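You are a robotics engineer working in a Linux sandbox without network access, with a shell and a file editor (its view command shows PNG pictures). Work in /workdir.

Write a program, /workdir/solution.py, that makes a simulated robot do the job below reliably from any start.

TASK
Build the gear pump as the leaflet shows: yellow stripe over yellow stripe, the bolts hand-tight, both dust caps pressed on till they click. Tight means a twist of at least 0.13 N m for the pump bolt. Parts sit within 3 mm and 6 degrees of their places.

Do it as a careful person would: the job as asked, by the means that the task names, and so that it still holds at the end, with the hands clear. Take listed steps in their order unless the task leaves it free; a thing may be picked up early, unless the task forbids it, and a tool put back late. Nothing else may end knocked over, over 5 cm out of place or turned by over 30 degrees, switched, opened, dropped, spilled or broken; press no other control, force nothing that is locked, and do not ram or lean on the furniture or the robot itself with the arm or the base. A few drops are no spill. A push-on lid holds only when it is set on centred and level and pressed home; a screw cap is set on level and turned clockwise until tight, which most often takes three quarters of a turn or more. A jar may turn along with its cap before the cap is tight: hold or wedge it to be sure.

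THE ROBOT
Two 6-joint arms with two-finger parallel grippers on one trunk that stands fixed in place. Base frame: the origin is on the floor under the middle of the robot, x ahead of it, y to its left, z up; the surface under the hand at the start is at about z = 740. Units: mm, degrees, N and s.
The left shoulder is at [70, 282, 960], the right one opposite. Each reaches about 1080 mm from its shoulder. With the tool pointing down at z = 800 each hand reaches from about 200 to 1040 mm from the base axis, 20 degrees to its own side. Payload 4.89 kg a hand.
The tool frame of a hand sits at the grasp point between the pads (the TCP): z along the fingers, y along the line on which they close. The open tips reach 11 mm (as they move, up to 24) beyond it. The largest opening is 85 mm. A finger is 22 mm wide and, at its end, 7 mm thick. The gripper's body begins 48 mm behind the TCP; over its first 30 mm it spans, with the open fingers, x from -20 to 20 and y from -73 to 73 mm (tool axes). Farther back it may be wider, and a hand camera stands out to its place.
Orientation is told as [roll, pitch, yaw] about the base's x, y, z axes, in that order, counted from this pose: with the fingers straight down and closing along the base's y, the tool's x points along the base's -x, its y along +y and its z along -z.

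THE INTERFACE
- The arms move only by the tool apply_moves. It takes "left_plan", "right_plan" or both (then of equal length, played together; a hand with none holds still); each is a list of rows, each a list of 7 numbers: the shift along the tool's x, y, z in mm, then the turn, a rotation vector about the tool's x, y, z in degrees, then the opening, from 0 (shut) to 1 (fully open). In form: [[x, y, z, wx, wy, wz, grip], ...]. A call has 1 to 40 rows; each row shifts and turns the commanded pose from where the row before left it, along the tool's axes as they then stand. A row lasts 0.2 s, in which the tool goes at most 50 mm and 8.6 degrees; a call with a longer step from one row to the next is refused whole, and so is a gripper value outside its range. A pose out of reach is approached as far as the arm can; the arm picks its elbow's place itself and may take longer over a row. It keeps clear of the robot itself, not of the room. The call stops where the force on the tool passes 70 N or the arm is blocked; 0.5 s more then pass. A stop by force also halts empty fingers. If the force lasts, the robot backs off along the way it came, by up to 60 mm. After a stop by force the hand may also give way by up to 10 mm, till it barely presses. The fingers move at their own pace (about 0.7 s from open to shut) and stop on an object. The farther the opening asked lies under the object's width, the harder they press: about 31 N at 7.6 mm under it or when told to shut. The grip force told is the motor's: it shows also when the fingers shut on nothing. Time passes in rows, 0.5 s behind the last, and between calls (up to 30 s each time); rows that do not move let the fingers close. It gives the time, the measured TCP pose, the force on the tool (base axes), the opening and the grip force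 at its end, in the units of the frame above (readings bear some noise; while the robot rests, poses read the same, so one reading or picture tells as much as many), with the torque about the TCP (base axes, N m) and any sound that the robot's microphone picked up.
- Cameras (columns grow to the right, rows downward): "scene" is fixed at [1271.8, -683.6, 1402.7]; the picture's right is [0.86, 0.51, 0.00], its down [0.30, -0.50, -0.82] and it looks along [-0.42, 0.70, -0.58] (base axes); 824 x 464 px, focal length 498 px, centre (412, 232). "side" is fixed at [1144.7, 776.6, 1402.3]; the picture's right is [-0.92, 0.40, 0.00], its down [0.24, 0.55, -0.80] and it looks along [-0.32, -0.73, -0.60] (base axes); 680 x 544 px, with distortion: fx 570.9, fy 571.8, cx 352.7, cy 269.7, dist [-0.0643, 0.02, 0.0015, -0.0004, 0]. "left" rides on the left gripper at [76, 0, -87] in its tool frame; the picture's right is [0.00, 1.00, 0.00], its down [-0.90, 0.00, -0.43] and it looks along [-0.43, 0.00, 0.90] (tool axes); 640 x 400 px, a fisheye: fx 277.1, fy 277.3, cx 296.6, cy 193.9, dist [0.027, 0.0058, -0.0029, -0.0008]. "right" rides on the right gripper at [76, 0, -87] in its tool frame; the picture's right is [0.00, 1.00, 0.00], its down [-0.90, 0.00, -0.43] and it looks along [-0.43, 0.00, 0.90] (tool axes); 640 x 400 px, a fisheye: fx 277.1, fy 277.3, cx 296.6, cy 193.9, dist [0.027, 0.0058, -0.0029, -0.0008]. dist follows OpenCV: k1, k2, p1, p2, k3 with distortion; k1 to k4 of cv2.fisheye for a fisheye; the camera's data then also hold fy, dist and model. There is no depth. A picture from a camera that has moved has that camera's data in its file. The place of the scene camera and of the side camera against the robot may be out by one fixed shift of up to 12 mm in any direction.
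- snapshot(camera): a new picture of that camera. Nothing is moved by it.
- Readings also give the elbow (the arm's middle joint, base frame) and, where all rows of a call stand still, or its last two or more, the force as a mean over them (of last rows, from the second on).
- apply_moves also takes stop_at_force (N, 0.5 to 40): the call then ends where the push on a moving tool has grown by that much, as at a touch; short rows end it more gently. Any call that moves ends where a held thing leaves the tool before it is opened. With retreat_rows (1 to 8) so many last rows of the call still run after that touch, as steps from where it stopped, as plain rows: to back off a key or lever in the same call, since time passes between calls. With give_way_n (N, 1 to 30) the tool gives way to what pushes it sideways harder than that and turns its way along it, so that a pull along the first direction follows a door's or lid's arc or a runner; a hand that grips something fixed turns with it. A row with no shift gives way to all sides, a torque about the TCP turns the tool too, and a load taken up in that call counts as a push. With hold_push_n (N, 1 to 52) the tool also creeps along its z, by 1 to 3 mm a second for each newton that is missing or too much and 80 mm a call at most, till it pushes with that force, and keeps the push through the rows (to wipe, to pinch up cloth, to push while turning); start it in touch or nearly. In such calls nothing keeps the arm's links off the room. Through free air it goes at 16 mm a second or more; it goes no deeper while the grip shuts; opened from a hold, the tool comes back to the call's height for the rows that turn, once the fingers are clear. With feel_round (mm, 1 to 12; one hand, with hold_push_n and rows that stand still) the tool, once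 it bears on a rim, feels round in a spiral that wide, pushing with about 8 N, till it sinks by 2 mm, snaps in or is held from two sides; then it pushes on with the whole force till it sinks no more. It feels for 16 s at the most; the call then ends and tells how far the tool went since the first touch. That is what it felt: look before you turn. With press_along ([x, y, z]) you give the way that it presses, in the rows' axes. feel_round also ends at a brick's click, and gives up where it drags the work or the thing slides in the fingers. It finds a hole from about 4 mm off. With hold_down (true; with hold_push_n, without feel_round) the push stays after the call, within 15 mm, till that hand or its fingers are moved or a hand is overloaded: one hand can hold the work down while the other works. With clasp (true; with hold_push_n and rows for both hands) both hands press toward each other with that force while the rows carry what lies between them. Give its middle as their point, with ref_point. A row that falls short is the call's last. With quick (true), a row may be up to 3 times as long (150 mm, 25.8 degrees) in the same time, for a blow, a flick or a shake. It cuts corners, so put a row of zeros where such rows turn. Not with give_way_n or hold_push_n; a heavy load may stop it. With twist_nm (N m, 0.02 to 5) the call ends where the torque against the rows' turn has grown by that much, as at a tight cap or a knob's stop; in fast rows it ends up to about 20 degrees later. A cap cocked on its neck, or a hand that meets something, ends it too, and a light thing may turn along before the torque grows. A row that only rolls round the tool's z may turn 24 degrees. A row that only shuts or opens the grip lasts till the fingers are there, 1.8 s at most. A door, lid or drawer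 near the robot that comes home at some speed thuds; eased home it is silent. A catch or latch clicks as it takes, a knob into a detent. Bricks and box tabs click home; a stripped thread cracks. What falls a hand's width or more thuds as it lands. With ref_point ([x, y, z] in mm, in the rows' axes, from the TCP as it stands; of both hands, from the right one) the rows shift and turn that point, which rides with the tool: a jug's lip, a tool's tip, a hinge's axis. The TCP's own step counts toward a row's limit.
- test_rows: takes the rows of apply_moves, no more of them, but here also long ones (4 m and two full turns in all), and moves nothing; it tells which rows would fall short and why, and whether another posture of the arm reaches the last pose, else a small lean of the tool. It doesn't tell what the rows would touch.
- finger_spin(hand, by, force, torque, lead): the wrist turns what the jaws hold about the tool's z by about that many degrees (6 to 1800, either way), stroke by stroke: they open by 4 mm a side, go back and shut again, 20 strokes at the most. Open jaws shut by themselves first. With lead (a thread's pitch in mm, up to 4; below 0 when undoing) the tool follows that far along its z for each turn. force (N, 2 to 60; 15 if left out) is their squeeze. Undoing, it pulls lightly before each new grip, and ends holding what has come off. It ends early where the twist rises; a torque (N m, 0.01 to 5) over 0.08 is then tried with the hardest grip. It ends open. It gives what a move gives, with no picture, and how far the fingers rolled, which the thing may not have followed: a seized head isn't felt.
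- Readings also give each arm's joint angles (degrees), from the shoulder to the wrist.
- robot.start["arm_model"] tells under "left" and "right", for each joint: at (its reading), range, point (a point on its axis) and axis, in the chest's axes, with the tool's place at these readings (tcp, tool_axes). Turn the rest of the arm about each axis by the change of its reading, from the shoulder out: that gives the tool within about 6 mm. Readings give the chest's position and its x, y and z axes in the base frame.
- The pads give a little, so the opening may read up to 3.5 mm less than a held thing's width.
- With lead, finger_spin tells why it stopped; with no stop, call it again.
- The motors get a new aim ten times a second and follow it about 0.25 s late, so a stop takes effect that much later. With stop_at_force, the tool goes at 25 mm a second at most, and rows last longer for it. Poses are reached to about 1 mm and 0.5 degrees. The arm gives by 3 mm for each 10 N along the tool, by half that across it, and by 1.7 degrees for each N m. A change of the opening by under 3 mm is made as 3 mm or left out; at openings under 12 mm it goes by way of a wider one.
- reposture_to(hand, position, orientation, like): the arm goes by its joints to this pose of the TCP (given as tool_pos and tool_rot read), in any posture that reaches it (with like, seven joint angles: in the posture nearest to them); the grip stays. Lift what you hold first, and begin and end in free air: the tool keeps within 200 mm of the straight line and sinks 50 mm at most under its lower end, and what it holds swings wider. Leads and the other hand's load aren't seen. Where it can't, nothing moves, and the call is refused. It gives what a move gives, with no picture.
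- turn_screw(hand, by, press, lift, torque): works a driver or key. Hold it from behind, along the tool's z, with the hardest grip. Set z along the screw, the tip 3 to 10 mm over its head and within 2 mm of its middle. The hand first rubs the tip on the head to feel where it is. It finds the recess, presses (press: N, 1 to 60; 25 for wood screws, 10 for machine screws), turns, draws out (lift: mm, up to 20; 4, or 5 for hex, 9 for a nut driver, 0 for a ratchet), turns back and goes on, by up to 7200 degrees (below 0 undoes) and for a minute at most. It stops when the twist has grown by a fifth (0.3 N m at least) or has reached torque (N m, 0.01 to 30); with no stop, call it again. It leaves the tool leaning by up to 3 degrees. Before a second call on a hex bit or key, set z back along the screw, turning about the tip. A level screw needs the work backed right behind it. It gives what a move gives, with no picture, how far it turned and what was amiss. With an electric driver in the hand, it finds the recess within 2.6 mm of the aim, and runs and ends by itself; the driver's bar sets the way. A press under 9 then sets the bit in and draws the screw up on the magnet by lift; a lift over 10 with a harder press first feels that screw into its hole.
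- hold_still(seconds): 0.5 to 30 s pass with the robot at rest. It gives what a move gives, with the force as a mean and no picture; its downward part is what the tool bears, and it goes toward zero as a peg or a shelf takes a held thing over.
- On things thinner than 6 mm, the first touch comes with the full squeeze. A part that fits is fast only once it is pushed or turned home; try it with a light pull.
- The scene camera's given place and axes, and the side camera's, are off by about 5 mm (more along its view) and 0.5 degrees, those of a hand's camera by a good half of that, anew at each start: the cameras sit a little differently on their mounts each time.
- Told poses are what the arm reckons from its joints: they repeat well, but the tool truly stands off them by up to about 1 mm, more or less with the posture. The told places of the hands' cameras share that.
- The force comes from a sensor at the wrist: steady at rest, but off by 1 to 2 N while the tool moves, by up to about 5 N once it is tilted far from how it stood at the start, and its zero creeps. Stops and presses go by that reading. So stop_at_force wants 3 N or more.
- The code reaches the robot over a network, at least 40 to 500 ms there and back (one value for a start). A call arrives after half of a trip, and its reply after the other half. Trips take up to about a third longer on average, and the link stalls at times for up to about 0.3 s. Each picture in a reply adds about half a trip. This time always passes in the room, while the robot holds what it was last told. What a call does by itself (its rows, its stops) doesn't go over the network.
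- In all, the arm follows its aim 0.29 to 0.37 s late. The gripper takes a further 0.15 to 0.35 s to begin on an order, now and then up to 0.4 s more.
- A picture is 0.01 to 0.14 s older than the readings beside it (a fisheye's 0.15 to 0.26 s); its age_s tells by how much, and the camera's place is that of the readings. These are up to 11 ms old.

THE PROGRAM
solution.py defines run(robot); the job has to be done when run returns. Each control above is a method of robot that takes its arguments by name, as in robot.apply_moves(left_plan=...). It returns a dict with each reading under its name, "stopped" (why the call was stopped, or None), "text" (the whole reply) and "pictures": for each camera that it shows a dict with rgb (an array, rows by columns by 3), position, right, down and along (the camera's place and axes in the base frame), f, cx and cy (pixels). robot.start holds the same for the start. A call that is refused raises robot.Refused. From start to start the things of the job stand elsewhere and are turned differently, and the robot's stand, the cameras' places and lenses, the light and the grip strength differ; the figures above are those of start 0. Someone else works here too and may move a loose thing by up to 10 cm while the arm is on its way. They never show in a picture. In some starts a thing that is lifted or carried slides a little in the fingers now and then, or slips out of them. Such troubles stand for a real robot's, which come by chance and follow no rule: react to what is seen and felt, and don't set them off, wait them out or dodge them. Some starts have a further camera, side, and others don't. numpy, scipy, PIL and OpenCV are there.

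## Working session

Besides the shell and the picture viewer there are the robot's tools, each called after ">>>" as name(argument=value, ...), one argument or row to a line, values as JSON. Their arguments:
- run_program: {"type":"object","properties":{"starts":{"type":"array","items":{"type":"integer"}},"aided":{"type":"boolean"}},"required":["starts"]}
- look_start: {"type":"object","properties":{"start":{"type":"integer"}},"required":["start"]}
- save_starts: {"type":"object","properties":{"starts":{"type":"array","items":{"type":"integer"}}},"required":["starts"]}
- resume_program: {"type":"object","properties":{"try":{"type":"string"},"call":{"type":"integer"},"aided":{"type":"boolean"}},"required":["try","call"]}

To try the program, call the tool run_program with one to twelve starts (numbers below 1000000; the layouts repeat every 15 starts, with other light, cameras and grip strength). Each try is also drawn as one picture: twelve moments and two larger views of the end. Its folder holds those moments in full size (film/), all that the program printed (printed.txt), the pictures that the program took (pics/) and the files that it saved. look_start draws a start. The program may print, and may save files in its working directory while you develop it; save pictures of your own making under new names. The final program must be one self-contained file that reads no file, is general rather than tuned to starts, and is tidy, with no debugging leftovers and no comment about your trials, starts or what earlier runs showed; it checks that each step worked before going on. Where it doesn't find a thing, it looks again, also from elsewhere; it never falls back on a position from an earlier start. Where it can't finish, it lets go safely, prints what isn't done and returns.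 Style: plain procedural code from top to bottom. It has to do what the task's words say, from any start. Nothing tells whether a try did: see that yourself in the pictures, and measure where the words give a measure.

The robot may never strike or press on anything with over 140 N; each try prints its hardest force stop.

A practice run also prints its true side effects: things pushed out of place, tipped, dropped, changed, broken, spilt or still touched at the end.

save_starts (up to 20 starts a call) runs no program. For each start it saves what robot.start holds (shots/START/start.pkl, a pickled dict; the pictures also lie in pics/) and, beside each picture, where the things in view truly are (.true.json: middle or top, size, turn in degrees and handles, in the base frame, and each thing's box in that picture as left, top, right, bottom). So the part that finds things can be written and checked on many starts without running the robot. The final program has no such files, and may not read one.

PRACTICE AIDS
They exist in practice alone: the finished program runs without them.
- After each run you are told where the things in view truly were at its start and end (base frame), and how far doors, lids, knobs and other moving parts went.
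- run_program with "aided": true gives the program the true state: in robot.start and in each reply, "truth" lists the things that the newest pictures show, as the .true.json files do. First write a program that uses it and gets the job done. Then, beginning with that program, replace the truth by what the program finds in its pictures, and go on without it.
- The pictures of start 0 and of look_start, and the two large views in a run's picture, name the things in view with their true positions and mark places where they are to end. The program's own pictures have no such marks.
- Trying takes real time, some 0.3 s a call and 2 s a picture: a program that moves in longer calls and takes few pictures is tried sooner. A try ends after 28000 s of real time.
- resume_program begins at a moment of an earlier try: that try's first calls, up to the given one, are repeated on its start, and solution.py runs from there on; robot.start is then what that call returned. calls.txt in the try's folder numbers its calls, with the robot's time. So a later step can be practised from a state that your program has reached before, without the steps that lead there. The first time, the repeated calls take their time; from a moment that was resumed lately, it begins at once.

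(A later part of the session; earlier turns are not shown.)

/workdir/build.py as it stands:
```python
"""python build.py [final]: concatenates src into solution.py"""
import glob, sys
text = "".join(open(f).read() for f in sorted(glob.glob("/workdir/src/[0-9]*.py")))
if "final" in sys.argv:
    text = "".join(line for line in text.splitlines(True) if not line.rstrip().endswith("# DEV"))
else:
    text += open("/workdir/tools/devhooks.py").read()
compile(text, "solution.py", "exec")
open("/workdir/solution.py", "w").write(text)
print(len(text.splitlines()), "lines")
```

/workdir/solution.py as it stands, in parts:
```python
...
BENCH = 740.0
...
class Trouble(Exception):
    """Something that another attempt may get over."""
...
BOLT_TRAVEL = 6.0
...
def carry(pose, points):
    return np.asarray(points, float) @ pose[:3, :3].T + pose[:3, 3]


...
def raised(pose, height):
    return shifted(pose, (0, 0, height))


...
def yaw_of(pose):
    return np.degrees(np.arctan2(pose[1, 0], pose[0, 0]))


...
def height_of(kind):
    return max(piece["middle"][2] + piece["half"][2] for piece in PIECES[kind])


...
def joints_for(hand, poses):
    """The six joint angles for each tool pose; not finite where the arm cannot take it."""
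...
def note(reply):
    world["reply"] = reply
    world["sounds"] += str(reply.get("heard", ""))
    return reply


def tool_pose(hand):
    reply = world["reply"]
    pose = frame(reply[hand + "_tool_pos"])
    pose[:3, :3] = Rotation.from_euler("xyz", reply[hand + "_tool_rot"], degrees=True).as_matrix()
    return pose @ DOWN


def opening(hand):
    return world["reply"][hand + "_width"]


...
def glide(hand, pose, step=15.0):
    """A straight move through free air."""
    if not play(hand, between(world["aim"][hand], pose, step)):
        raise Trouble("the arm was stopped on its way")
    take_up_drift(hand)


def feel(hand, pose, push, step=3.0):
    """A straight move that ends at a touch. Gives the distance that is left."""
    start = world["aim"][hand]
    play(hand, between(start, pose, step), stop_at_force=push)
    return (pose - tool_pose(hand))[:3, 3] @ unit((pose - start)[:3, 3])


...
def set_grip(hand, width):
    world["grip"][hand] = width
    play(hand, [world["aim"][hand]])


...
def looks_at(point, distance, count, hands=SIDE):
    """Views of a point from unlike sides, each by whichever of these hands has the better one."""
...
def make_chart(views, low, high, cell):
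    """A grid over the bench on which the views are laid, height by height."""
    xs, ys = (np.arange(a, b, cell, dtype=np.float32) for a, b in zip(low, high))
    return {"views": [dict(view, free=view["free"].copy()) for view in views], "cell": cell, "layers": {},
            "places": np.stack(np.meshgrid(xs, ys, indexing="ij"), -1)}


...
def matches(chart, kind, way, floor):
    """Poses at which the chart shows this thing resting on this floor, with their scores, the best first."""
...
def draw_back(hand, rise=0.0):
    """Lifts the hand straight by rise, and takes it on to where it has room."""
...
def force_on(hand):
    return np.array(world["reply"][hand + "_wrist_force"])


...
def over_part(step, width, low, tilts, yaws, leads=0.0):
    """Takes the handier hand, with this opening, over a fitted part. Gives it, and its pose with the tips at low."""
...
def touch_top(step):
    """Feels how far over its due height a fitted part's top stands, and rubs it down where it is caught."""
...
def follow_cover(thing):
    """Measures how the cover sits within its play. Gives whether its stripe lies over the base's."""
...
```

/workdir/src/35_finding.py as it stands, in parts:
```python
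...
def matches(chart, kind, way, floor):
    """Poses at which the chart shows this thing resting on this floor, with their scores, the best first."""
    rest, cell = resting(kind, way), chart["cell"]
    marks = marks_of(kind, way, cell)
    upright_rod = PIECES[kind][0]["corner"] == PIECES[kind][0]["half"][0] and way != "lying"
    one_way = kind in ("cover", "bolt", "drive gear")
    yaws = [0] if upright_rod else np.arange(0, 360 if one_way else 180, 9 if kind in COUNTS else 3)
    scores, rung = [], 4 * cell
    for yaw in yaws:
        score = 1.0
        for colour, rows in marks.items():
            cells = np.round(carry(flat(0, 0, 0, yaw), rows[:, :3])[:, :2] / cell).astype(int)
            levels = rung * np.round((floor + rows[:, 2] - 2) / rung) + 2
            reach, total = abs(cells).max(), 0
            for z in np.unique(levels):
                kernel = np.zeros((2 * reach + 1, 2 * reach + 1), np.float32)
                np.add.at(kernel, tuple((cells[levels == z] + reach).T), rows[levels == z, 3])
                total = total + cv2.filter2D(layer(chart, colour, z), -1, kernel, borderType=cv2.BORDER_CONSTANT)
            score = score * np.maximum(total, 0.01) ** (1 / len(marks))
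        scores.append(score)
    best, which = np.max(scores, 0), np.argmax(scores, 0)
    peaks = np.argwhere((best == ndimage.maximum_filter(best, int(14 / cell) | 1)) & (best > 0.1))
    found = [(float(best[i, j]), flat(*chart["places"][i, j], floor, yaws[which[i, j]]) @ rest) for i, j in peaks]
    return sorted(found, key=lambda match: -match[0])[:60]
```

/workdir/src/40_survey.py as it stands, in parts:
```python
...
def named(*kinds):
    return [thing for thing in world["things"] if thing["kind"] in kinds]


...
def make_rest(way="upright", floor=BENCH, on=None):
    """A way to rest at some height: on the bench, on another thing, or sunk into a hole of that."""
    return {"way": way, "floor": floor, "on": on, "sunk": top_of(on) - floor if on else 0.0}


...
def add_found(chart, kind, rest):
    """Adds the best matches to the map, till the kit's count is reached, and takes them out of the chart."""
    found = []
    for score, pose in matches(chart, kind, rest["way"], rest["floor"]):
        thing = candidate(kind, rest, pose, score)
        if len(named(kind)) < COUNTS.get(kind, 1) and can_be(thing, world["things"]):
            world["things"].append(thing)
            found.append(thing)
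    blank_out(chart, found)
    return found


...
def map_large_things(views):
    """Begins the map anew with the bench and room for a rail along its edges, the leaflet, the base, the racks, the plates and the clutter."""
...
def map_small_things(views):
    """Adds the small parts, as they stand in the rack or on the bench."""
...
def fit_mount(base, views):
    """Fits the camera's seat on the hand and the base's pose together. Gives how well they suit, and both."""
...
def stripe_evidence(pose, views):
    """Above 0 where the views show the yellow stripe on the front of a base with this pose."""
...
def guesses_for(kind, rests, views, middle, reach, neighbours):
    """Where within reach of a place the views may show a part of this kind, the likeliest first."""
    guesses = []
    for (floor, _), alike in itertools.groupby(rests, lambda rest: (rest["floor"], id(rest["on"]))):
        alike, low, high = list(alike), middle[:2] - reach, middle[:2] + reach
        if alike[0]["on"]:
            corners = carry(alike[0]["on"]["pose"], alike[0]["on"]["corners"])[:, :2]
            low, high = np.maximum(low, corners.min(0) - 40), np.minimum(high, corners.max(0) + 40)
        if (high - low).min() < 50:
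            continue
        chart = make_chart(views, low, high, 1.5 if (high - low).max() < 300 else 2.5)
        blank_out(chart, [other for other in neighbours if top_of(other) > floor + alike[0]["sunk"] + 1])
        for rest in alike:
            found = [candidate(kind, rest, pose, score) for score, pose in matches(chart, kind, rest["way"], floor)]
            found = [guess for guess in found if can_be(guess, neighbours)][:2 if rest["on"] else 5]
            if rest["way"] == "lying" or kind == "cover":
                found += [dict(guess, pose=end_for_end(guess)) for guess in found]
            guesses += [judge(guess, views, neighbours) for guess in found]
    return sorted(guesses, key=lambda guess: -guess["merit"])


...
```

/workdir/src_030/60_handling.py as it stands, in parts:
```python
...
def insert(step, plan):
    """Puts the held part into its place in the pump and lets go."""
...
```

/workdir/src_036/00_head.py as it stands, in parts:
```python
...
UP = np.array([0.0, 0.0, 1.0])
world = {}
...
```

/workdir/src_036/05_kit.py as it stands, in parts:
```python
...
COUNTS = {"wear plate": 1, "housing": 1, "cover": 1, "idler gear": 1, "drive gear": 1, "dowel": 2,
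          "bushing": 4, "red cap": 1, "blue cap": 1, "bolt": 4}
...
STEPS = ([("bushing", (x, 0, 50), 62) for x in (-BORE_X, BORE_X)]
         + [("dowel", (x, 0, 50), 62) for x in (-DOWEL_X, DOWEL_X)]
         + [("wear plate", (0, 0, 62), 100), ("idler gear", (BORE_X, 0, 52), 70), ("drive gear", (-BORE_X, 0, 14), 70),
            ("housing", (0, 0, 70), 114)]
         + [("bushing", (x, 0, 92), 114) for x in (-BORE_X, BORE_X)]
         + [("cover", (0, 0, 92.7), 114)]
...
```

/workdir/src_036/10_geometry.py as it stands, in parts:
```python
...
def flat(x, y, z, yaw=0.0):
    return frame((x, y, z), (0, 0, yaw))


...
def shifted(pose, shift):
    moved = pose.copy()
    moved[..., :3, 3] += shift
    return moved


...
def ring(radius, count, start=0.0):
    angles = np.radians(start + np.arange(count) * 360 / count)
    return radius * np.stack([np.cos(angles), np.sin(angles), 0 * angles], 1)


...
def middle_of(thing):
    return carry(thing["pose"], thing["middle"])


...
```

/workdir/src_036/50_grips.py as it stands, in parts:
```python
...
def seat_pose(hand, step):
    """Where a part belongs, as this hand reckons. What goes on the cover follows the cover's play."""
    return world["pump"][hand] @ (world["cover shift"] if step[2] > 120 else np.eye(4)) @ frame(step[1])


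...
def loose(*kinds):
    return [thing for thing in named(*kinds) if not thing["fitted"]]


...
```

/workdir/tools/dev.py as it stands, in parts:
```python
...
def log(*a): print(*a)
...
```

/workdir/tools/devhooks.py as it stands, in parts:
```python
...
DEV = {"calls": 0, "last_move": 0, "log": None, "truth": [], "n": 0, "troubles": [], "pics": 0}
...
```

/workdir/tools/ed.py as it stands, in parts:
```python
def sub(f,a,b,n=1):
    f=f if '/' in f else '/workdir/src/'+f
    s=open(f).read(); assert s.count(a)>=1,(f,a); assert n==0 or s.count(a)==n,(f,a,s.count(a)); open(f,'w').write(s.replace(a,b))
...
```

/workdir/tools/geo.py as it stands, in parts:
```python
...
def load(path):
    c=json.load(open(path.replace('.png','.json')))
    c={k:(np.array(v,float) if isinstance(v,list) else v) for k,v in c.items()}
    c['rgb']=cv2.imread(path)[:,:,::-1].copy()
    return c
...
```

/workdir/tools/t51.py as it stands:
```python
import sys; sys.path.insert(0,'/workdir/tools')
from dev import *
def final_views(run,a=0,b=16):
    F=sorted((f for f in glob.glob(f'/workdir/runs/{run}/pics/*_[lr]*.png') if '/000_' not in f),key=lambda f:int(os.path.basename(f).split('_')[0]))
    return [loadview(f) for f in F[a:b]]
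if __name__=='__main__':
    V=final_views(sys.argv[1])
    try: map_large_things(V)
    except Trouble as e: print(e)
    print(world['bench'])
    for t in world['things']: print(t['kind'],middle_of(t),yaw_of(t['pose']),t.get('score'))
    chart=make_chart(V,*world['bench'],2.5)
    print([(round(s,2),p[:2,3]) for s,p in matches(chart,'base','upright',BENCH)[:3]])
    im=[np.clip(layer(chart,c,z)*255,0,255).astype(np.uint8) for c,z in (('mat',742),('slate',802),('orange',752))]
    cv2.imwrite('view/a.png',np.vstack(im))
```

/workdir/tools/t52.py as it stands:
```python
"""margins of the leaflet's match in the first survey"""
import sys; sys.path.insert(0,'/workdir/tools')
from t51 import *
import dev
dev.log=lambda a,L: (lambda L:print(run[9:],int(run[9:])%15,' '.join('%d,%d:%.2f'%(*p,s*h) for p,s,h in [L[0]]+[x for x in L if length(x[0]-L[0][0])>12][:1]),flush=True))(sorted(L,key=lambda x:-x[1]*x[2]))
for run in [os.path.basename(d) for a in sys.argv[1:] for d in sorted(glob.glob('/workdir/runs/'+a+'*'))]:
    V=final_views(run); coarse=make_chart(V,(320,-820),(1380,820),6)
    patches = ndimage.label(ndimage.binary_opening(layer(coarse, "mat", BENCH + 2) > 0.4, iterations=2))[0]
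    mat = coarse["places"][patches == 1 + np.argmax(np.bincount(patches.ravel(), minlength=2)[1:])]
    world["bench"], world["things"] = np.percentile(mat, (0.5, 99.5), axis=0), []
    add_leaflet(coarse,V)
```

```bash
cd /workdir && cat > tools/mkstate.py <<'E'
"""mkstate.py RUN NSTEP CALL: a state for resuming a run of the final build, with NSTEP parts fitted"""
import sys; sys.path.insert(0,'/workdir/tools')
from t51 import *
run,n,call=sys.argv[1],int(sys.argv[2]),int(sys.argv[3])
V=final_views(run,0,34); map_large_things(V[:16]); base=named('base')[0]
for hand,own in (('right',V[16:24]),('left',V[24:32])):
    fits=[fit_mount(dict(base,pose=shifted(base['pose'],shift)),own) for shift in [0*UP,*ring(8,5)]]
    share,world['mount'][hand],world['pump'][hand]=max(fits,key=lambda one:one[0]); base['pose']=world['pump'][hand]
half=flat(0,0,0,180)
if stripe_evidence(base['pose']@half,V[16:32])>stripe_evidence(base['pose'],V[16:32]): world['pump']={h:p@half for h,p in world['pump'].items()}
map_large_things(V[:16]+V[32:]); named('base')[0]['pose']=world['pump']['left']; map_small_things(V[:16]+V[32:])
world.update({'cover shift':np.eye(4),'steps':list(STEPS),'surveys':1,'troubles':[],'busy':sys.argv[4]})
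for step in STEPS[:n]:
    t=loose(step[0])[0]; seat=seat_pose('left',step); t.update(make_rest('upright',seat[2,3]),pose=seat,fitted=step)
world['steps']=list(STEPS[n-1:])
print(world['pump']['right'][:3,3],[(t['kind'],middle_of(t).round()) for t in loose(*COUNTS)])
pickle.dump((dict(world),call),open(f'/workdir/runs/{run}/made.pkl','wb'))
E
python tools/mkstate.py 036_start112 14 544 right; python - <<'E'
import glob,re,collections
C=collections.Counter()
for f in sorted(glob.glob('/workdir/runs/03[0-4]*/log.txt')):
    seq=[];idx=None
    for l in open(f):
        if 'STEP' in l: idx=int(l.split()[3])
        if 'spin tilt' in l: seq=[]
        m=re.search(r"'fingers rolled': ([\d.]+), 'strokes': (\d+)",l)
        if m:
            seq.append((int(float(m.group(1))),int(m.group(2))))
            if 'twist' in l or len(seq)==6:
                C[idx,len(seq)]+=1
                if len(seq)!=3: print(f.split('/')[3],idx,seq)
print(sorted(C.items()))
E
```

```text
leaflet [(array([ 537., -119.]), np.float32(0.51), np.float64(0.61)), (array([ 815., -225.]), np.float32(0.05), np.float64(0.23)), (array([794.,  -9.]), np.float32(0.02), np.float64(0.13))]
leaflet [(array([ 540., -122.]), np.float32(0.51), np.float64(0.64)), (array([ 821., -226.]), np.float32(0.06), np.float64(0.21)), (array([804.,  -1.]), np.float32(0.03), np.float64(0.11))]
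[ 860.92 -100.46  740.26] [('red cap', array([688., 149., 749.])), ('blue cap', array([925., 100., 749.])), ('bolt', array([852.,  23., 748.]))]
030_start39 14 [(600, 5), (600, 5), (600, 5), (188, 4)]
034_start82 13 [(600, 5), (600, 5), (600, 5), (484, 9), (483, 9), (136, 4)]
[((11, 3), 23), ((12, 3), 23), ((13, 3), 22), ((13, 6), 1), ((14, 3), 22), ((14, 4), 1)]
```

```bash
cd /workdir && cat > tools/exp1.py <<'E'


def say(text):
    r = world["robot"].snapshot(camera="scene")
    T = [t for t in r["truth"] if t["name"] in ("pump bolt", "pump cover", "gear housing", "wear plate") and t["centre"][2] > 790]
    print(text, "%.0f" % r["t"], [(t["name"][-5:], t["centre"], t["yaw"], t["tilt"]) for t in T], flush=True)


def build():
    saved, DEV["calls"] = pickle.load(open("/workdir/runs/036_start112/made.pkl", "rb"))
    world.update(saved)
    world["grip"]["right"] = 28
    step = world["steps"][0]
    say("start")
    print([t for t in world["robot"].snapshot(camera="scene")["truth"] if t["name"] == "pump bolt"][0])
    follow_cover(named("cover")[0])
    print("shift", world["cover shift"][:3, 3], yaw_of(world["cover shift"]))
    hand, tool, over = touch_top(step)
    draw_back(hand, 4)
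    say("touched %.1f" % over)
    hand, tool = over_part(step, 29, height_of("bolt") - BOLT_TRAVEL - 6, (0, 2, 4), range(0, 360, 15))
    print(hand, tool[:3, 3], joints_for(hand, tool))
    for k in range(3):
        set_grip(hand, 29)
        glide(hand, raised(tool, max((tool_pose(hand) - tool)[2, 3], 2)), 4)
        feel(hand, tool, 6, 2)
        f = force_on(hand)
        set_grip(hand, 14)
        print("grip force", force_on(hand) - f, opening(hand), tool_pose(hand)[:3, 3])
        say("gripped")
        set_grip(hand, 29)
        reply = note(world["robot"].finger_spin(hand=hand, by=360, torque=0.3, lead=0.1))
        world["aim"][hand], world["grip"][hand] = tool_pose(hand), opening(hand)
        print({k: v for k, v in reply.items() if not k.startswith(("left", "right", "chest", "text", "pictures", "truth"))}, tool_pose(hand)[:3, 3])
        say("spun")
    set_grip(hand, 29)
    draw_back(hand, 10)
    looks_at(carry(seat_pose(hand, step), (0, 0, 60)), 75, 2, [hand])
    say("end")
E
python build.py && cat tools/exp1.py >> solution.py; cat /tmp/a.txt /tmp/b.txt | sort -k2,2n | awk '{printf "%s %s %s %s | ", $1,$2,$3,$4; if (NR%3==0) print ""}'
```

```text
2398 lines
add_leaflet(coarse,V)    | raise Trouble("the leaflet is | ~~~~~~~~~~~^^^^^^^^^^    | 
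File "/workdir/src/40_survey.py", line 109, | File "/workdir/tools/t52.py", line 11, | 105 0 549,24:0.29  | 
30 0 553,23:0.36  | 60 0 550,23:0.28  | 75 0 548,18:0.31  | 
Traceback (most recent call | dev.Trouble: the leaflet is | 106 1 555,-18:0.29  | 
31 1 550,-20:0.34  | 61 1 551,-16:0.31  | 76 1 554,-18:0.32  | 
107 2 1130,2:0.27  | 32 2 1127,-1:0.27  | 62 2 1125,8:0.24  | 
77 2 1123,1:0.30  | 108 3 545,125:0.36  | 33 3 548,124:0.31  | 
63 3 545,125:0.30  | 78 3 543,127:0.30  | 109 4 1150,71:0.28  | 
64 4 1152,70:0.36  | 79 4 1156,74:0.36  | 35 5 1154,98:0.25 883,226:0.02 | 
65 5 1152,97:0.29 883,224:0.02 | 80 5 1151,96:0.36 888,226:0.02 | 36 6 556,29:0.24  | 
66 6 549,27:0.25  | 81 6 551,30:0.27  | 67 7 541,-122:0.30 500,-6:0.02 | 
82 7 537,-121:0.25 815,-225:0.01 | 38 8 544,-82:0.25 503,23:0.02 | 68 8 543,-84:0.27 814,-222:0.01 | 
83 8 546,-85:0.26 815,-228:0.01 | 39 9 550,82:0.26 815,-73:0.02 | 69 9 548,80:0.31 830,169:0.01 | 
84 9 543,89:0.24  | 40 10 1136,183:0.25  | 70 10 1138,185:0.28  | 
85 10 1137,184:0.34  | 41 11 550,2:0.28  | 43 13 1073,184:0.29  | 
73 13 1082,184:0.25 1108,176:0.19 | 88 13 1078,182:0.29  | 44 14 547,17:0.28  | 
```

>>> resume_program(
  try="036_start112",
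  call=544,
  aided=true,
)

```text
start 112: the program ran to its end; ended at 1340 s after 2 calls; force stops 0; side effects: none; picture: runs/037_start112/film.png
truly, at the start (base frame, mm): bronze bushing middle [659.0, -215.0, 750.0], turned -32.0 degrees; bronze bushing middle [752.0, -165.0, 750.0], turned -18.0 degrees; bronze bushing middle [691.0, -161.0, 750.0], turned 4.0 degrees; bronze bushing middle [863.0, -234.0, 750.0], turned 175.0 degrees; dowel pin middle [750.0, -281.0, 799.0], turned 90.0 degrees; dowel pin middle [750.0, -241.0, 799.0], turned 90.0 degrees; drive gear middle [917.0, -183.0, 790.0], turned 29.0 degrees; idler gear middle [750.0, -331.0, 813.0], turned 90.0 degrees; wear plate middle [839.0, -389.0, 753.0], turned 86.0 degrees; gear housing middle [981.0, 2.0, 751.0], turned 139.0 degrees; pump cover middle [903.0, 193.0, 761.0], turned -59.0 degrees; blue dust cap middle [925.0, 101.0, 749.0], turned -111.0 degrees; red dust cap middle [688.0, 150.0, 749.0], turned -18.0 degrees; pump bolt middle [938.0, -268.0, 747.0], turned -5.0 degrees; pump bolt middle [782.0, -60.0, 747.0], turned 124.0 degrees; pump bolt middle [689.0, -66.0, 747.0], turned 57.0 degrees
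truly, at the end (base frame, mm): bronze bushing middle [860.0, -84.0, 842.0], turned -123.0 degrees; bronze bushing middle [860.0, -84.0, 800.0], turned -162.0 degrees; bronze bushing middle [860.0, -115.0, 800.0], turned -48.0 degrees; bronze bushing middle [860.0, -115.0, 842.0], turned 174.0 degrees; dowel pin middle [860.0, -54.0, 815.0], turned -80.0 degrees; dowel pin middle [860.0, -146.0, 815.0], turned 106.0 degrees; drive gear middle [860.0, -115.0, 804.0], turned 44.0 degrees; idler gear middle [860.0, -84.0, 823.0], turned 79.0 degrees; wear plate middle [859.0, -100.0, 806.0], turned 90.0 degrees; gear housing middle [861.0, -100.0, 822.0], turned 90.0 degrees; pump cover middle [861.0, -100.0, 854.0], turned 89.0 degrees; blue dust cap middle [925.0, 101.0, 749.0], turned -111.0 degrees; red dust cap middle [688.0, 150.0, 749.0], turned -18.0 degrees; pump bolt middle [882.0, -57.0, 841.0], turned -164.0 degrees; pump bolt middle [782.0, -60.0, 747.0], turned 124.0 degrees; pump bolt middle [879.0, -142.0, 834.0], turned -110.0 degrees
Stopped: 't'
Not done: bolt, bolt, red cap, blue cap
```

```bash
cd /workdir && sed -i 's/"%.0f" % r\["t"\]/world["reply"]["t"]/' tools/exp1.py && cat > /tmp/r.py <<'E'
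import sys; sys.path.insert(0,'/workdir/tools')
from t51 import *
V=final_views('036_start110'); c=make_chart(V,(320,-820),(1380,820),6)
M=matches(c,'leaflet foot','upright',BENCH); print(len(M),[(round(s,2),p[:2,3].round().tolist()) for s,p in M[::4]])
E
python /tmp/r.py; python build.py && cat tools/exp1.py >> solution.py
```

```text
60 [(0.57, [1286.0, 614.0]), (0.51, [530.0, -724.0]), (0.46, [410.0, 512.0]), (0.46, [380.0, 290.0]), (0.46, [380.0, 272.0]), (0.46, [380.0, 386.0]), (0.46, [410.0, 20.0]), (0.46, [380.0, -202.0]), (0.46, [410.0, 566.0]), (0.46, [392.0, -274.0]), (0.46, [410.0, -130.0]), (0.46, [380.0, -238.0]), (0.45, [404.0, 332.0]), (0.45, [386.0, 164.0]), (0.45, [410.0, 404.0])]
2398 lines
```

>>> resume_program(
  try="036_start112",
  call=544,
  aided=true,
)

```text
start 112: the program ran to its end; ended at 1478 s after 46 calls; force stops 0; side effects: none; picture: runs/038_start112/film.png
truly, at the start (base frame, mm): bronze bushing middle [659.0, -215.0, 750.0], turned -32.0 degrees; bronze bushing middle [752.0, -165.0, 750.0], turned -18.0 degrees; bronze bushing middle [691.0, -161.0, 750.0], turned 4.0 degrees; bronze bushing middle [863.0, -234.0, 750.0], turned 175.0 degrees; dowel pin middle [750.0, -281.0, 799.0], turned 90.0 degrees; dowel pin middle [750.0, -241.0, 799.0], turned 90.0 degrees; drive gear middle [917.0, -183.0, 790.0], turned 29.0 degrees; idler gear middle [750.0, -331.0, 813.0], turned 90.0 degrees; wear plate middle [839.0, -389.0, 753.0], turned 86.0 degrees; gear housing middle [981.0, 2.0, 751.0], turned 139.0 degrees; pump cover middle [903.0, 193.0, 761.0], turned -59.0 degrees; blue dust cap middle [925.0, 101.0, 749.0], turned -111.0 degrees; red dust cap middle [688.0, 150.0, 749.0],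 turned -18.0 degrees; pump bolt middle [938.0, -268.0, 747.0], turned -5.0 degrees; pump bolt middle [782.0, -60.0, 747.0], turned 124.0 degrees; pump bolt middle [689.0, -66.0, 747.0], turned 57.0 degrees
truly, at the end (base frame, mm): wear plate middle [859.0, -100.0, 806.0], turned 90.0 degrees; gear housing middle [860.0, -100.0, 822.0], turned 89.0 degrees; pump cover middle [861.0, -100.0, 854.0], turned 89.0 degrees; blue dust cap middle [925.0, 101.0, 749.0], turned -111.0 degrees; red dust cap middle [688.0, 150.0, 749.0], turned -18.0 degrees; pump bolt middle [882.0, -58.0, 841.0], turned -166.0 degrees; pump bolt middle [782.0, -60.0, 747.0], turned 124.0 degrees; pump bolt middle [879.0, -142.0, 834.0], turned -110.0 degrees; pump bolt middle [841.0, -58.0, 834.0], turned 165.0 degrees; brake cleaner can middle [500.0, 400.0, 839.0], turned 91.0 degrees; gear oil bottle middle [500.0, -650.0, 850.0], turned 82.0 degrees; roofing nail box middle [500.0, 500.0, 774.0], turned 100.0 degrees; oil filter middle [600.0, 800.0, 780.0], turned 91.0 degrees
06.0], 90.0, 0), ('using', [861.0, -100.0, 822.0], 90.0, 0), ('cover', [861.0, -100.0, 854.0], 89.0, 0), (' bolt', [882.0, -57.0, 841.0], -165.0, 8), (' bolt', [879.0, -142.0, 834.0], -110.0, 0), (' bolt', [841.0, -58.0, 834.0], 165.0, 0)]
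{'stopped': 'it turns too hard, or the strokes slip, at about 0.27 N m', 't': 1388.5, 'fingers rolled': 167.0, 'strokes': 4} [878.2 -58.2 889.3]
spun 1388.5 [('plate', [859.0, -100.0, 806.0], 90.0, 0), ('using', [860.0, -100.0, 822.0], 89.0, 0), ('cover', [860.0, -100.0, 854.0], 89.0, 0), (' bolt', [882.0, -58.0, 841.0], -166.0, 8), (' bolt', [879.0, -142.0, 834.0], -110.0, 0), (' bolt', [841.0, -58.0, 834.0], 165.0, 0)]
grip force [ 2.9  2.7 -0.2] 19.1 [881.1 -58.4 890. ]
gripped 1393.4 [('plate', [859.0, -100.0, 806.0], 90.0, 0), ('using', [860.0, -100.0, 822.0], 89.0, 0), ('cover', [860.0, -100.0, 854.0], 89.0, 0), (' bolt', [882.0, -58.0, 841.0], -166.0, 8), (' bolt', [879.0, -142.0, 834.0], -110.0, 0), (' bolt', [841.0, -58.0, 834.0], 165.0, 0)]
{'stopped': 'it turns too hard, or the strokes slip, at about 0.27 N m', 't': 1423.8, 'fingers rolled': 167.0, 'strokes': 4} [877.1 -58.3 888.5]
spun 1423.8 [('plate', [859.0, -100.0, 806.0], 90.0, 0), ('using', [860.0, -100.0, 822.0], 89.0, 0), ('cover', [860.0, -100.0, 854.0], 89.0, 0), (' bolt', [882.0, -58.0, 841.0], -166.0, 8), (' bolt', [879.0, -142.0, 834.0], -110.0, 0), (' bolt', [841.0, -58.0, 834.0], 165.0, 0)]
grip force [ 0.  -0.2  0.2] 19.1 [881.3 -58.4 889.5]
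gripped 1428.8 [('plate', [859.0, -100.0, 806.0], 90.0, 0), ('using', [860.0, -100.0, 822.0], 89.0, 0), ('cover', [860.0, -100.0, 854.0], 89.0, 0), (' bolt', [882.0, -58.0, 841.0], -166.0, 8), (' bolt', [879.0, -142.0, 834.0], -110.0, 0), (' bolt', [841.0, -58.0, 834.0], 165.0, 0)]
{'stopped': 'the twist at the wrist rose to the torque asked for', 't': 1458.3, 'fingers rolled': 167.0, 'strokes': 4} [877.7 -58.5 888.5]
spun 1458.3 [('plate', [859.0, -100.0, 806.0], 90.0, 0), ('using', [860.0, -100.0, 822.0], 89.0, 0), ('cover', [861.0, -100.0, 854.0], 89.0, 0), (' bolt', [882.0, -58.0, 841.0], -166.0, 8), (' bolt', [879.0, -142.0, 834.0], -110.0, 0), (' bolt', [841.0, -58.0, 834.0], 165.0, 0)]
end 1473.2 [('plate', [859.0, -100.0, 806.0], 90.0, 0), ('using', [860.0, -100.0, 822.0], 89.0, 0), ('cover', [861.0, -100.0, 854.0], 89.0, 0), (' bolt', [882.0, -58.0, 841.0], -166.0, 8), (' bolt', [879.0, -142.0, 834.0], -110.0, 0), (' bolt', [841.0, -58.0, 834.0], 165.0, 0)]
Not done: bolt, bolt, red cap, blue cap
```

```bash
cd /workdir && python - <<'E'
import sys; sys.path.insert(0,'/workdir/tools')
from ed import *
sub('35_finding.py','key=lambda match: -match[0])[:60]','key=lambda match: -match[0])')
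sub('40_survey.py','for score, pose in matches(chart, kind, rest["way"], floor)]','for score, pose in matches(chart, kind, rest["way"], floor)[:60]]')
sub('40_survey.py','''    for score, pose in matches(chart, kind, rest["way"], rest["floor"]):''','''    for score, pose in matches(chart, kind, rest["way"], rest["floor"])[:60]:''')
E
head -c 1500 runs/038_start112/printed.txt; cat > tools/exp1.py <<'E'


def say(text):
    r = world["robot"].snapshot(camera="scene")
    T = [t for t in r["truth"] if t["name"] in ("pump bolt",) and t["centre"][2] > 790 and t["centre"][0] > 860 and t["centre"][1] > -100]
    print(text, world["reply"]["t"], [(t["centre"], t["yaw"], t["tilt"]) for t in T], flush=True)


def spin(hand, **k):
    reply = note(world["robot"].finger_spin(hand=hand, **k))
    world["aim"][hand], world["grip"][hand] = tool_pose(hand), opening(hand)
    print(k, {k: v for k, v in reply.items() if not k.startswith(("left", "right", "chest", "text", "pictures", "truth"))}, tool_pose(hand)[:3, 3], opening(hand), reply[hand + "_gripper_force"])
    say("spun")


def build():
    saved, DEV["calls"] = pickle.load(open("/workdir/runs/036_start112/made.pkl", "rb"))
    world.update(saved)
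    world["grip"]["right"] = 28
    step = world["steps"][0]
    hand, tool = over_part(step, 29, height_of("bolt") - BOLT_TRAVEL - 6, (0, 2, 4), range(0, 360, 15))
    feel(hand, tool, 6, 2)
    for k in range(3):
        spin(hand, by=-120, torque=1.0, lead=-1.5)
    set_grip(hand, 29)
    say("open")
    glide(hand, raised(tool, 2), 4)
    feel(hand, tool, 6, 2)
    for k in range(3):
        spin(hand, by=600, torque=0.3, lead=0.1)
    set_grip(hand, 29)
    draw_back(hand, 10)
    say("end")
E
python build.py && cat tools/exp1.py >> solution.py; (python tools/t52.py 036 035 031 > /tmp/a.txt 2>&1 &)
```

```text
start 1334.5 [('plate', [859.0, -100.0, 806.0], 90.0, 0), ('using', [861.0, -100.0, 822.0], 90.0, 0), ('cover', [861.0, -100.0, 854.0], 89.0, 0), (' bolt', [882.0, -57.0, 841.0], -164.0, 8), (' bolt', [879.0, -142.0, 834.0], -110.0, 0), (' bolt', [841.0, -58.0, 834.0], 165.0, 0)]
{'name': 'pump bolt', 'centre': [882.0, -57.0, 841.0], 'size': [20.0, 20.0, 76.0], 'yaw': -164.0, 'tilt': 8, 'foot_top_z': [802.0, 880.0]}
shift [-0.05 -0.59  0.  ] -0.5675231554629144
touched 1.7 1351.6 [('plate', [859.0, -100.0, 806.0], 90.0, 0), ('using', [861.0, -100.0, 822.0], 90.0, 0), ('cover', [861.0, -100.0, 854.0], 89.0, 0), (' bolt', [882.0, -57.0, 841.0], -165.0, 8), (' bolt', [879.0, -142.0, 834.0], -110.0, 0), (' bolt', [841.0, -58.0, 834.0], 165.0, 0)]
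right [880.93 -58.7  889.75] [15.16 68.4  19.36 87.76 90.   15.74]
grip force [ 0.2  0.4 -0.1] 19.1 [881.2 -58.4 890.3]
gripped 1359.0 [('plate', [859.0, -100.0, 806.0], 90.0, 0), ('using', [861.0, -100.0, 822.0], 90.0, 0), ('cover', [861.0, -100.0, 854.0], 89.0, 0), (' bolt', [882.0, -57.0, 841.0], -165.0, 8), (' bolt', [879.0, -142.0, 834.0], -110.0, 0), (' bolt', [841.0, -58.0, 834.0], 165.0, 0)]
{'stopped': 'it turns too hard, or the strokes slip, at about 0.27 N m', 't': 1388.5, 'fingers rolled': 167.0, 'strokes': 4} [878.2 -58.2 889.3]
spun 1388.5 [('plate', [859.0, -100.0, 806.0], 90.0, 0), ('using', [860.0, -100.0, 822.0], 89.0, 0), ('cover', [860.0, -100.0, 854.0], 89.0, 0), (' bolt', [882.0, -58.0, 841.0], -166.0, 8), (' bolt',2398 lines
```

>>> resume_program(
  try="036_start112",
  call=544,
  aided=true,
)

```text
start 112: the program ran to its end; ended at 1542 s after 23 calls; force stops 0; side effects: none; picture: runs/039_start112/film.png
truly, at the start (base frame, mm): bronze bushing middle [659.0, -215.0, 750.0], turned -32.0 degrees; bronze bushing middle [752.0, -165.0, 750.0], turned -18.0 degrees; bronze bushing middle [691.0, -161.0, 750.0], turned 4.0 degrees; bronze bushing middle [863.0, -234.0, 750.0], turned 175.0 degrees; dowel pin middle [750.0, -281.0, 799.0], turned 90.0 degrees; dowel pin middle [750.0, -241.0, 799.0], turned 90.0 degrees; drive gear middle [917.0, -183.0, 790.0], turned 29.0 degrees; idler gear middle [750.0, -331.0, 813.0], turned 90.0 degrees; wear plate middle [839.0, -389.0, 753.0], turned 86.0 degrees; gear housing middle [981.0, 2.0, 751.0], turned 139.0 degrees; pump cover middle [903.0, 193.0, 761.0], turned -59.0 degrees; blue dust cap middle [925.0, 101.0, 749.0], turned -111.0 degrees; red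 dust cap middle [688.0, 150.0, 749.0], turned -18.0 degrees; pump bolt middle [938.0, -268.0, 747.0], turned -5.0 degrees; pump bolt middle [782.0, -60.0, 747.0], turned 124.0 degrees; pump bolt middle [689.0, -66.0, 747.0], turned 57.0 degrees
truly, at the end (base frame, mm): wear plate middle [859.0, -100.0, 806.0], turned 90.0 degrees; gear housing middle [861.0, -100.0, 822.0], turned 89.0 degrees; pump cover middle [861.0, -100.0, 854.0], turned 90.0 degrees; blue dust cap middle [925.0, 101.0, 749.0], turned -111.0 degrees; red dust cap middle [688.0, 150.0, 749.0], turned -18.0 degrees; pump bolt middle [882.0, -58.0, 841.0], turned -165.0 degrees; pump bolt middle [782.0, -60.0, 747.0], turned 124.0 degrees; pump bolt middle [879.0, -142.0, 834.0], turned -110.0 degrees; pump bolt middle [841.0, -58.0, 834.0], turned 165.0 degrees; brake cleaner can middle [500.0, 400.0, 839.0], turned 91.0 degrees; gear oil bottle middle [500.0, -650.0, 850.0], turned 82.0 degrees; roofing nail box middle [500.0, 500.0, 774.0], turned 100.0 degrees; oil filter middle [600.0, 800.0, 780.0], turned 91.0 degrees
{'by': -120, 'torque': 1.0, 'lead': -1.5} {'stopped': None, 't': 1350.7, 'fingers rolled': -120.0, 'strokes': 2} [877.2 -58.  889.2] 29.9 0.0
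spun 1350.7 [([882.0, -57.0, 841.0], -164.0, 8)]
{'by': -120, 'torque': 1.0, 'lead': -1.5} {'stopped': None, 't': 1369.3, 'fingers rolled': -120.0, 'strokes': 2} [876.4 -57.2 888.6] 28.7 0.0
spun 1369.3 [([882.0, -57.0, 841.0], -164.0, 8)]
{'by': -120, 'torque': 1.0, 'lead': -1.5} {'stopped': None, 't': 1399.1, 'fingers rolled': -120.0, 'strokes': 2} [876.  -57.  888.8] 73.7 0.1
spun 1399.1 [([882.0, -57.0, 841.0], -164.0, 8)]
open 1401.0 [([882.0, -57.0, 841.0], -164.0, 8)]
{'by': 600, 'torque': 0.3, 'lead': 0.1} {'stopped': 'it turns too hard, or the strokes slip, at about 0.28 N m', 't': 1437.4, 'fingers rolled': 202.0, 'strokes': 4} [877.6 -58.4 888.7] 29.3 0.0
spun 1437.4 [([882.0, -58.0, 841.0], -166.0, 8)]
{'by': 600, 'torque': 0.3, 'lead': 0.1} {'stopped': 'it turns too hard, or the strokes slip, at about 0.27 N m', 't': 1467.4, 'fingers rolled': 162.0, 'strokes': 4} [877.9 -58.5 887.8] 29.3 0.0
spun 1467.4 [([882.0, -58.0, 841.0], -165.0, 8)]
{'by': 600, 'torque': 0.3, 'lead': 0.1} {'stopped': 'the twist at the wrist rose to the torque asked for', 't': 1532.0, 'fingers rolled': 424.0, 'strokes': 6} [878.3 -60.3 888.5] 49.6 0.1
spun 1532.0 [([882.0, -58.0, 841.0], -165.0, 8)]
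end 1536.1 [([882.0, -58.0, 841.0], -165.0, 8)]
Not done: bolt, bolt, red cap, blue cap
```

```bash
cd /workdir && cat > tools/exp1.py <<'E'


def say(text):
    r = world["robot"].snapshot(camera="scene")
    T = [t for t in r["truth"] if t["name"] in ("pump bolt",) and t["centre"][2] > 790 and t["centre"][0] > 860 and t["centre"][1] > -100]
    P = [t["centre"] for t in r["truth"] if t["name"] in ("pump cover", "gear housing", "wear plate")]
    print(text, tool_pose("right")[:3, 3], force_on("right"), world["reply"]["right_moment"], [(t["centre"], t["yaw"], t["tilt"]) for t in T], np.ravel(P).astype(int), flush=True)


def build():
    saved, DEV["calls"] = pickle.load(open("/workdir/runs/036_start112/made.pkl", "rb"))
    world.update(saved)
    hand = "right"
    world["grip"]["right"] = 0
    print(world["reply"]["right_tool_rot"], tool_pose(hand)[:3, :3])
    say("start")
    for k in range(13):
        left = feel(hand, raised(world["aim"][hand], -4), 5, 1.6)
        say("%.1f" % left)
        if left > 1.5:
            break
    set_grip(hand, 28)
    say("open")
    world["robot"].hold_still(seconds=1)
    say("later")
    raise Trouble("end")


def clear_the_hands():
    pass
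E
python build.py && cat tools/exp1.py >> solution.py
```

```text
2398 lines
```

>>> resume_program(
  try="036_start112",
  call=541,
  aided=true,
)

```text
start 112: the program ran to its end; ended at 1343 s after 25 calls; force stops 0; side effects: none; picture: runs/040_start112/film.png
truly, at the start (base frame, mm): bronze bushing middle [659.0, -215.0, 750.0], turned -32.0 degrees; bronze bushing middle [752.0, -165.0, 750.0], turned -18.0 degrees; bronze bushing middle [691.0, -161.0, 750.0], turned 4.0 degrees; bronze bushing middle [863.0, -234.0, 750.0], turned 175.0 degrees; dowel pin middle [750.0, -281.0, 799.0], turned 90.0 degrees; dowel pin middle [750.0, -241.0, 799.0], turned 90.0 degrees; drive gear middle [917.0, -183.0, 790.0], turned 29.0 degrees; idler gear middle [750.0, -331.0, 813.0], turned 90.0 degrees; wear plate middle [839.0, -389.0, 753.0], turned 86.0 degrees; gear housing middle [981.0, 2.0, 751.0], turned 139.0 degrees; pump cover middle [903.0, 193.0, 761.0], turned -59.0 degrees; blue dust cap middle [925.0, 101.0, 749.0], turned -111.0 degrees; red dust cap middle [688.0, 150.0, 749.0], turned -18.0 degrees; pump bolt middle [938.0, -268.0, 747.0], turned -5.0 degrees; pump bolt middle [782.0, -60.0, 747.0], turned 124.0 degrees; pump bolt middle [689.0, -66.0, 747.0], turned 57.0 degrees
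truly, at the end (base frame, mm): bronze bushing middle [861.0, -84.0, 842.0], turned -123.0 degrees; bronze bushing middle [860.0, -84.0, 800.0], turned -160.0 degrees; bronze bushing middle [860.0, -115.0, 800.0], turned -49.0 degrees; bronze bushing middle [861.0, -115.0, 842.0], turned 175.0 degrees; dowel pin middle [860.0, -54.0, 815.0], turned -89.0 degrees; dowel pin middle [860.0, -146.0, 815.0], turned 95.0 degrees; drive gear middle [860.0, -115.0, 804.0], turned 44.0 degrees; idler gear middle [860.0, -84.0, 823.0], turned 80.0 degrees; wear plate middle [860.0, -99.0, 806.0], turned 90.0 degrees; gear housing middle [860.0, -100.0, 821.0], turned 90.0 degrees; pump cover middle [860.0, -100.0, 854.0], turned 90.0 degrees; blue dust cap middle [925.0, 101.0, 749.0], turned -111.0 degrees; red dust cap middle [688.0, 150.0, 749.0], turned -18.0 degrees; pump bolt middle [879.0, -58.0, 840.0], turned -166.0 degrees; pump bolt middle [782.0, -60.0, 747.0], turned 124.0 degrees; pump bolt middle [879.0, -142.0, 834.0], turned -111.0 degrees
[0.1, -47.1, 0.0] [[-0.68 -0.    0.73]
 [ 0.    1.    0.  ]
 [-0.73  0.   -0.68]]
start [860.6 -59.3 922.7] [0.7 1.7 1.6] [-0.25, 0.35, -0.2] [([879.0, -58.0, 904.0], -169.0, 0)] [ 860  -99  806  860 -100  821  860 -100  854]
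-0.2 [860.8 -58.6 918.5] [0.8 1.  1.4] [-0.17, 0.36, -0.12] [([879.0, -58.0, 900.0], -169.0, 0)] [ 860  -99  806  860 -100  821  860 -100  854]
0.1 [861.  -58.8 914.8] [0.7 0.9 1.5] [-0.18, 0.36, -0.11] [([879.0, -58.0, 896.0], -169.0, 0)] [ 860  -99  806  860 -100  821  860 -100  854]
-0.1 [861.1 -58.8 910.6] [0.4 1.5 1.1] [-0.22, 0.28, -0.17] [([879.0, -58.0, 892.0], -169.0, 0)] [ 860  -99  806  860 -100  821  860 -100  854]
-0.3 [860.3 -58.  906.4] [1.  1.8 1.7] [-0.25, 0.4, -0.18] [([879.0, -57.0, 888.0], -169.0, 0)] [ 860  -99  806  860 -100  821  860 -100  854]
-0.3 [860.4 -58.2 902.4] [0.1 1.3 1.2] [-0.2, 0.28, -0.13] [([879.0, -57.0, 884.0], -169.0, 0)] [ 860  -99  806  860 -100  821  860 -100  854]
-0.9 [860.6 -58.1 897.8] [1.5 1.5 1.5] [-0.23, 0.44, -0.18] [([879.0, -57.0, 879.0], -169.0, 0)] [ 860  -99  806  860 -100  821  860 -100  854]
-0.2 [860.6 -58.1 894.5] [0.7 1.  1.6] [-0.17, 0.36, -0.1] [([879.0, -57.0, 876.0], -169.0, 0)] [ 860  -99  806  860 -100  821  860 -100  854]
-0.3 [860.1 -58.9 890.4] [0.8 0.9 1. ] [-0.17, 0.32, -0.07] [([878.0, -58.0, 872.0], -169.0, 0)] [ 860  -99  806  860 -100  821  860 -100  854]
-0.8 [860.1 -58.7 885.9] [0.7 1.8 1.6] [-0.23, 0.38, -0.2] [([878.0, -58.0, 867.0], -169.0, 0)] [ 860  -99  806  860 -100  821  860 -100  854]
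2.7 [860.1 -58.6 885.4] [0.9 1.5 2.9] [-0.2, 0.35, -0.17] [([878.0, -58.0, 867.0], -169.0, 0)] [ 860  -99  806  860 -100  821  860 -100  854]
open [860.1 -58.7 885.4] [0.6 1.5 2.5] [-0.21, 0.37, -0.18] [([879.0, -58.0, 840.0], -166.0, 0)] [ 860  -99  806  860 -100  821  860 -100  854]
later [860.1 -58.7 885.4] [0.6 1.5 2.5] [-0.21, 0.37, -0.18] [([879.0, -58.0, 840.0], -166.0, 0)] [ 860  -99  806  860 -100  821  860 -100  854]
Stopped: end
Not done: bolt, bolt, red cap, blue cap
```

```bash
cd /workdir; cat runs/040_start112/printed.txt | cut -c1-200 | head -8; cat /tmp/a.txt | sort -k2,2n | awk '{printf "%s %s %s %s | ", $1,$2,$3,$4; if (NR%3==0) print ""}'
```

```text
[0.1, -47.1, 0.0] [[-0.68 -0.    0.73]
 [ 0.    1.    0.  ]
 [-0.73  0.   -0.68]]
start [860.6 -59.3 922.7] [0.7 1.7 1.6] [-0.25, 0.35, -0.2] [([879.0, -58.0, 904.0], -169.0, 0)] [ 860  -99  806  860 -100  821  860 -100  854]
-0.2 [860.8 -58.6 918.5] [0.8 1.  1.4] [-0.17, 0.36, -0.12] [([879.0, -58.0, 900.0], -169.0, 0)] [ 860  -99  806  860 -100  821  860 -100  854]
0.1 [861.  -58.8 914.8] [0.7 0.9 1.5] [-0.18, 0.36, -0.11] [([879.0, -58.0, 896.0], -169.0, 0)] [ 860  -99  806  860 -100  821  860 -100  854]
-0.1 [861.1 -58.8 910.6] [0.4 1.5 1.1] [-0.22, 0.28, -0.17] [([879.0, -58.0, 892.0], -169.0, 0)] [ 860  -99  806  860 -100  821  860 -100  854]
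-0.3 [860.3 -58.  906.4] [1.  1.8 1.7] [-0.25, 0.4, -0.18] [([879.0, -57.0, 888.0], -169.0, 0)] [ 860  -99  806  860 -100  821  860 -100  854]
105 0 549,24:0.29 493,137:0.02 | 45 0 553,20:0.27 495,129:0.02 | 90 0 550,19:0.27 551,7:0.17 | 
106 1 555,-18:0.29 516,-106:0.03 | 107 2 1130,2:0.27 1212,93:0.05 | 47 2 1130,5:0.30 1118,65:0.10 | 
92 2 1132,5:0.26 1165,107:0.05 | 108 3 545,125:0.36 484,233:0.03 | 48 3 543,127:0.30 484,240:0.02 | 
93 3 545,126:0.30 487,233:0.02 | 109 4 1150,71:0.28 1176,184:0.04 | 49 4 1153,72:0.30 1172,183:0.04 | 
94 4 1149,69:0.29 1175,184:0.04 | 110 5 1150,97:0.27 1207,-12:0.04 | 50 5 1154,100:0.32 1217,85:0.09 | 
95 5 1153,102:0.29 1215,92:0.09 | 96 6 557,27:0.30 479,142:0.03 | 112 7 537,-119:0.31 498,-7:0.02 | 
52 7 541,-122:0.24 497,-10:0.02 | 97 7 541,-122:0.30 508,-12:0.03 | 113 8 544,-87:0.33 482,-70:0.05 | 
53 8 543,-87:0.28 500,23:0.02 | 98 8 544,-88:0.28 489,-13:0.03 | 114 9 550,79:0.27 495,10:0.03 | 
54 9 549,82:0.30 491,73:0.04 | 99 9 548,79:0.33 548,16:0.08 | 100 10 1136,186:0.32 1173,292:0.03 | 
115 10 1136,184:0.41 1170,293:0.03 | 55 10 1136,181:0.28 1127,291:0.04 | 101 11 543,5:0.24 483,104:0.02 | 
116 11 544,2:0.31 480,108:0.02 | 57 12 572,-46:0.42 483,69:0.03 | 103 13 1087,178:0.20 1117,171:0.15 | 
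118 13 1079,184:0.25 1110,285:0.07 | 58 13 1073,183:0.30 1042,177:0.07 | 59 14 546,17:0.23 516,132:0.02 | 
```

```bash
cd /workdir
cat > tools/exp1.py <<'E'


def say(text):
    r = world["robot"].snapshot(camera="scene")
    T = [t for t in r["truth"] if t["name"] in ("pump bolt",) and t["centre"][2] > 790 and t["centre"][0] > 860 and t["centre"][1] > -100]
    P = [t["centre"] for t in r["truth"] if t["name"] in ("pump cover", "gear housing", "wear plate")]
    print(text, tool_pose("right")[:3, 3], force_on("right"), opening("right"), [(t["centre"], t["yaw"], t["tilt"]) for t in T], np.ravel(P).astype(int), flush=True)


def build():
    saved, DEV["calls"] = pickle.load(open("/workdir/runs/036_start112/made.pkl", "rb"))
    world.update(saved)
    world["grip"]["right"] = 28
    step = world["steps"][0]
    hand, tool = over_part(step, 29, height_of("bolt") - BOLT_TRAVEL - 6, (0, 2, 4), range(0, 360, 15))
    tool = shifted(tool, (-2, 0, 0))
    feel(hand, tool, 6, 2)
    set_grip(hand, 0)
    say("gripped")
    for k in range(8):
        left = feel(hand, raised(world["aim"][hand], 4), 38, 1.0)
        say("%.1f" % left)
    raise Trouble("end")


def clear_the_hands():
    pass
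E
python build.py && cat tools/exp1.py >> solution.py
```

```text
2398 lines
```

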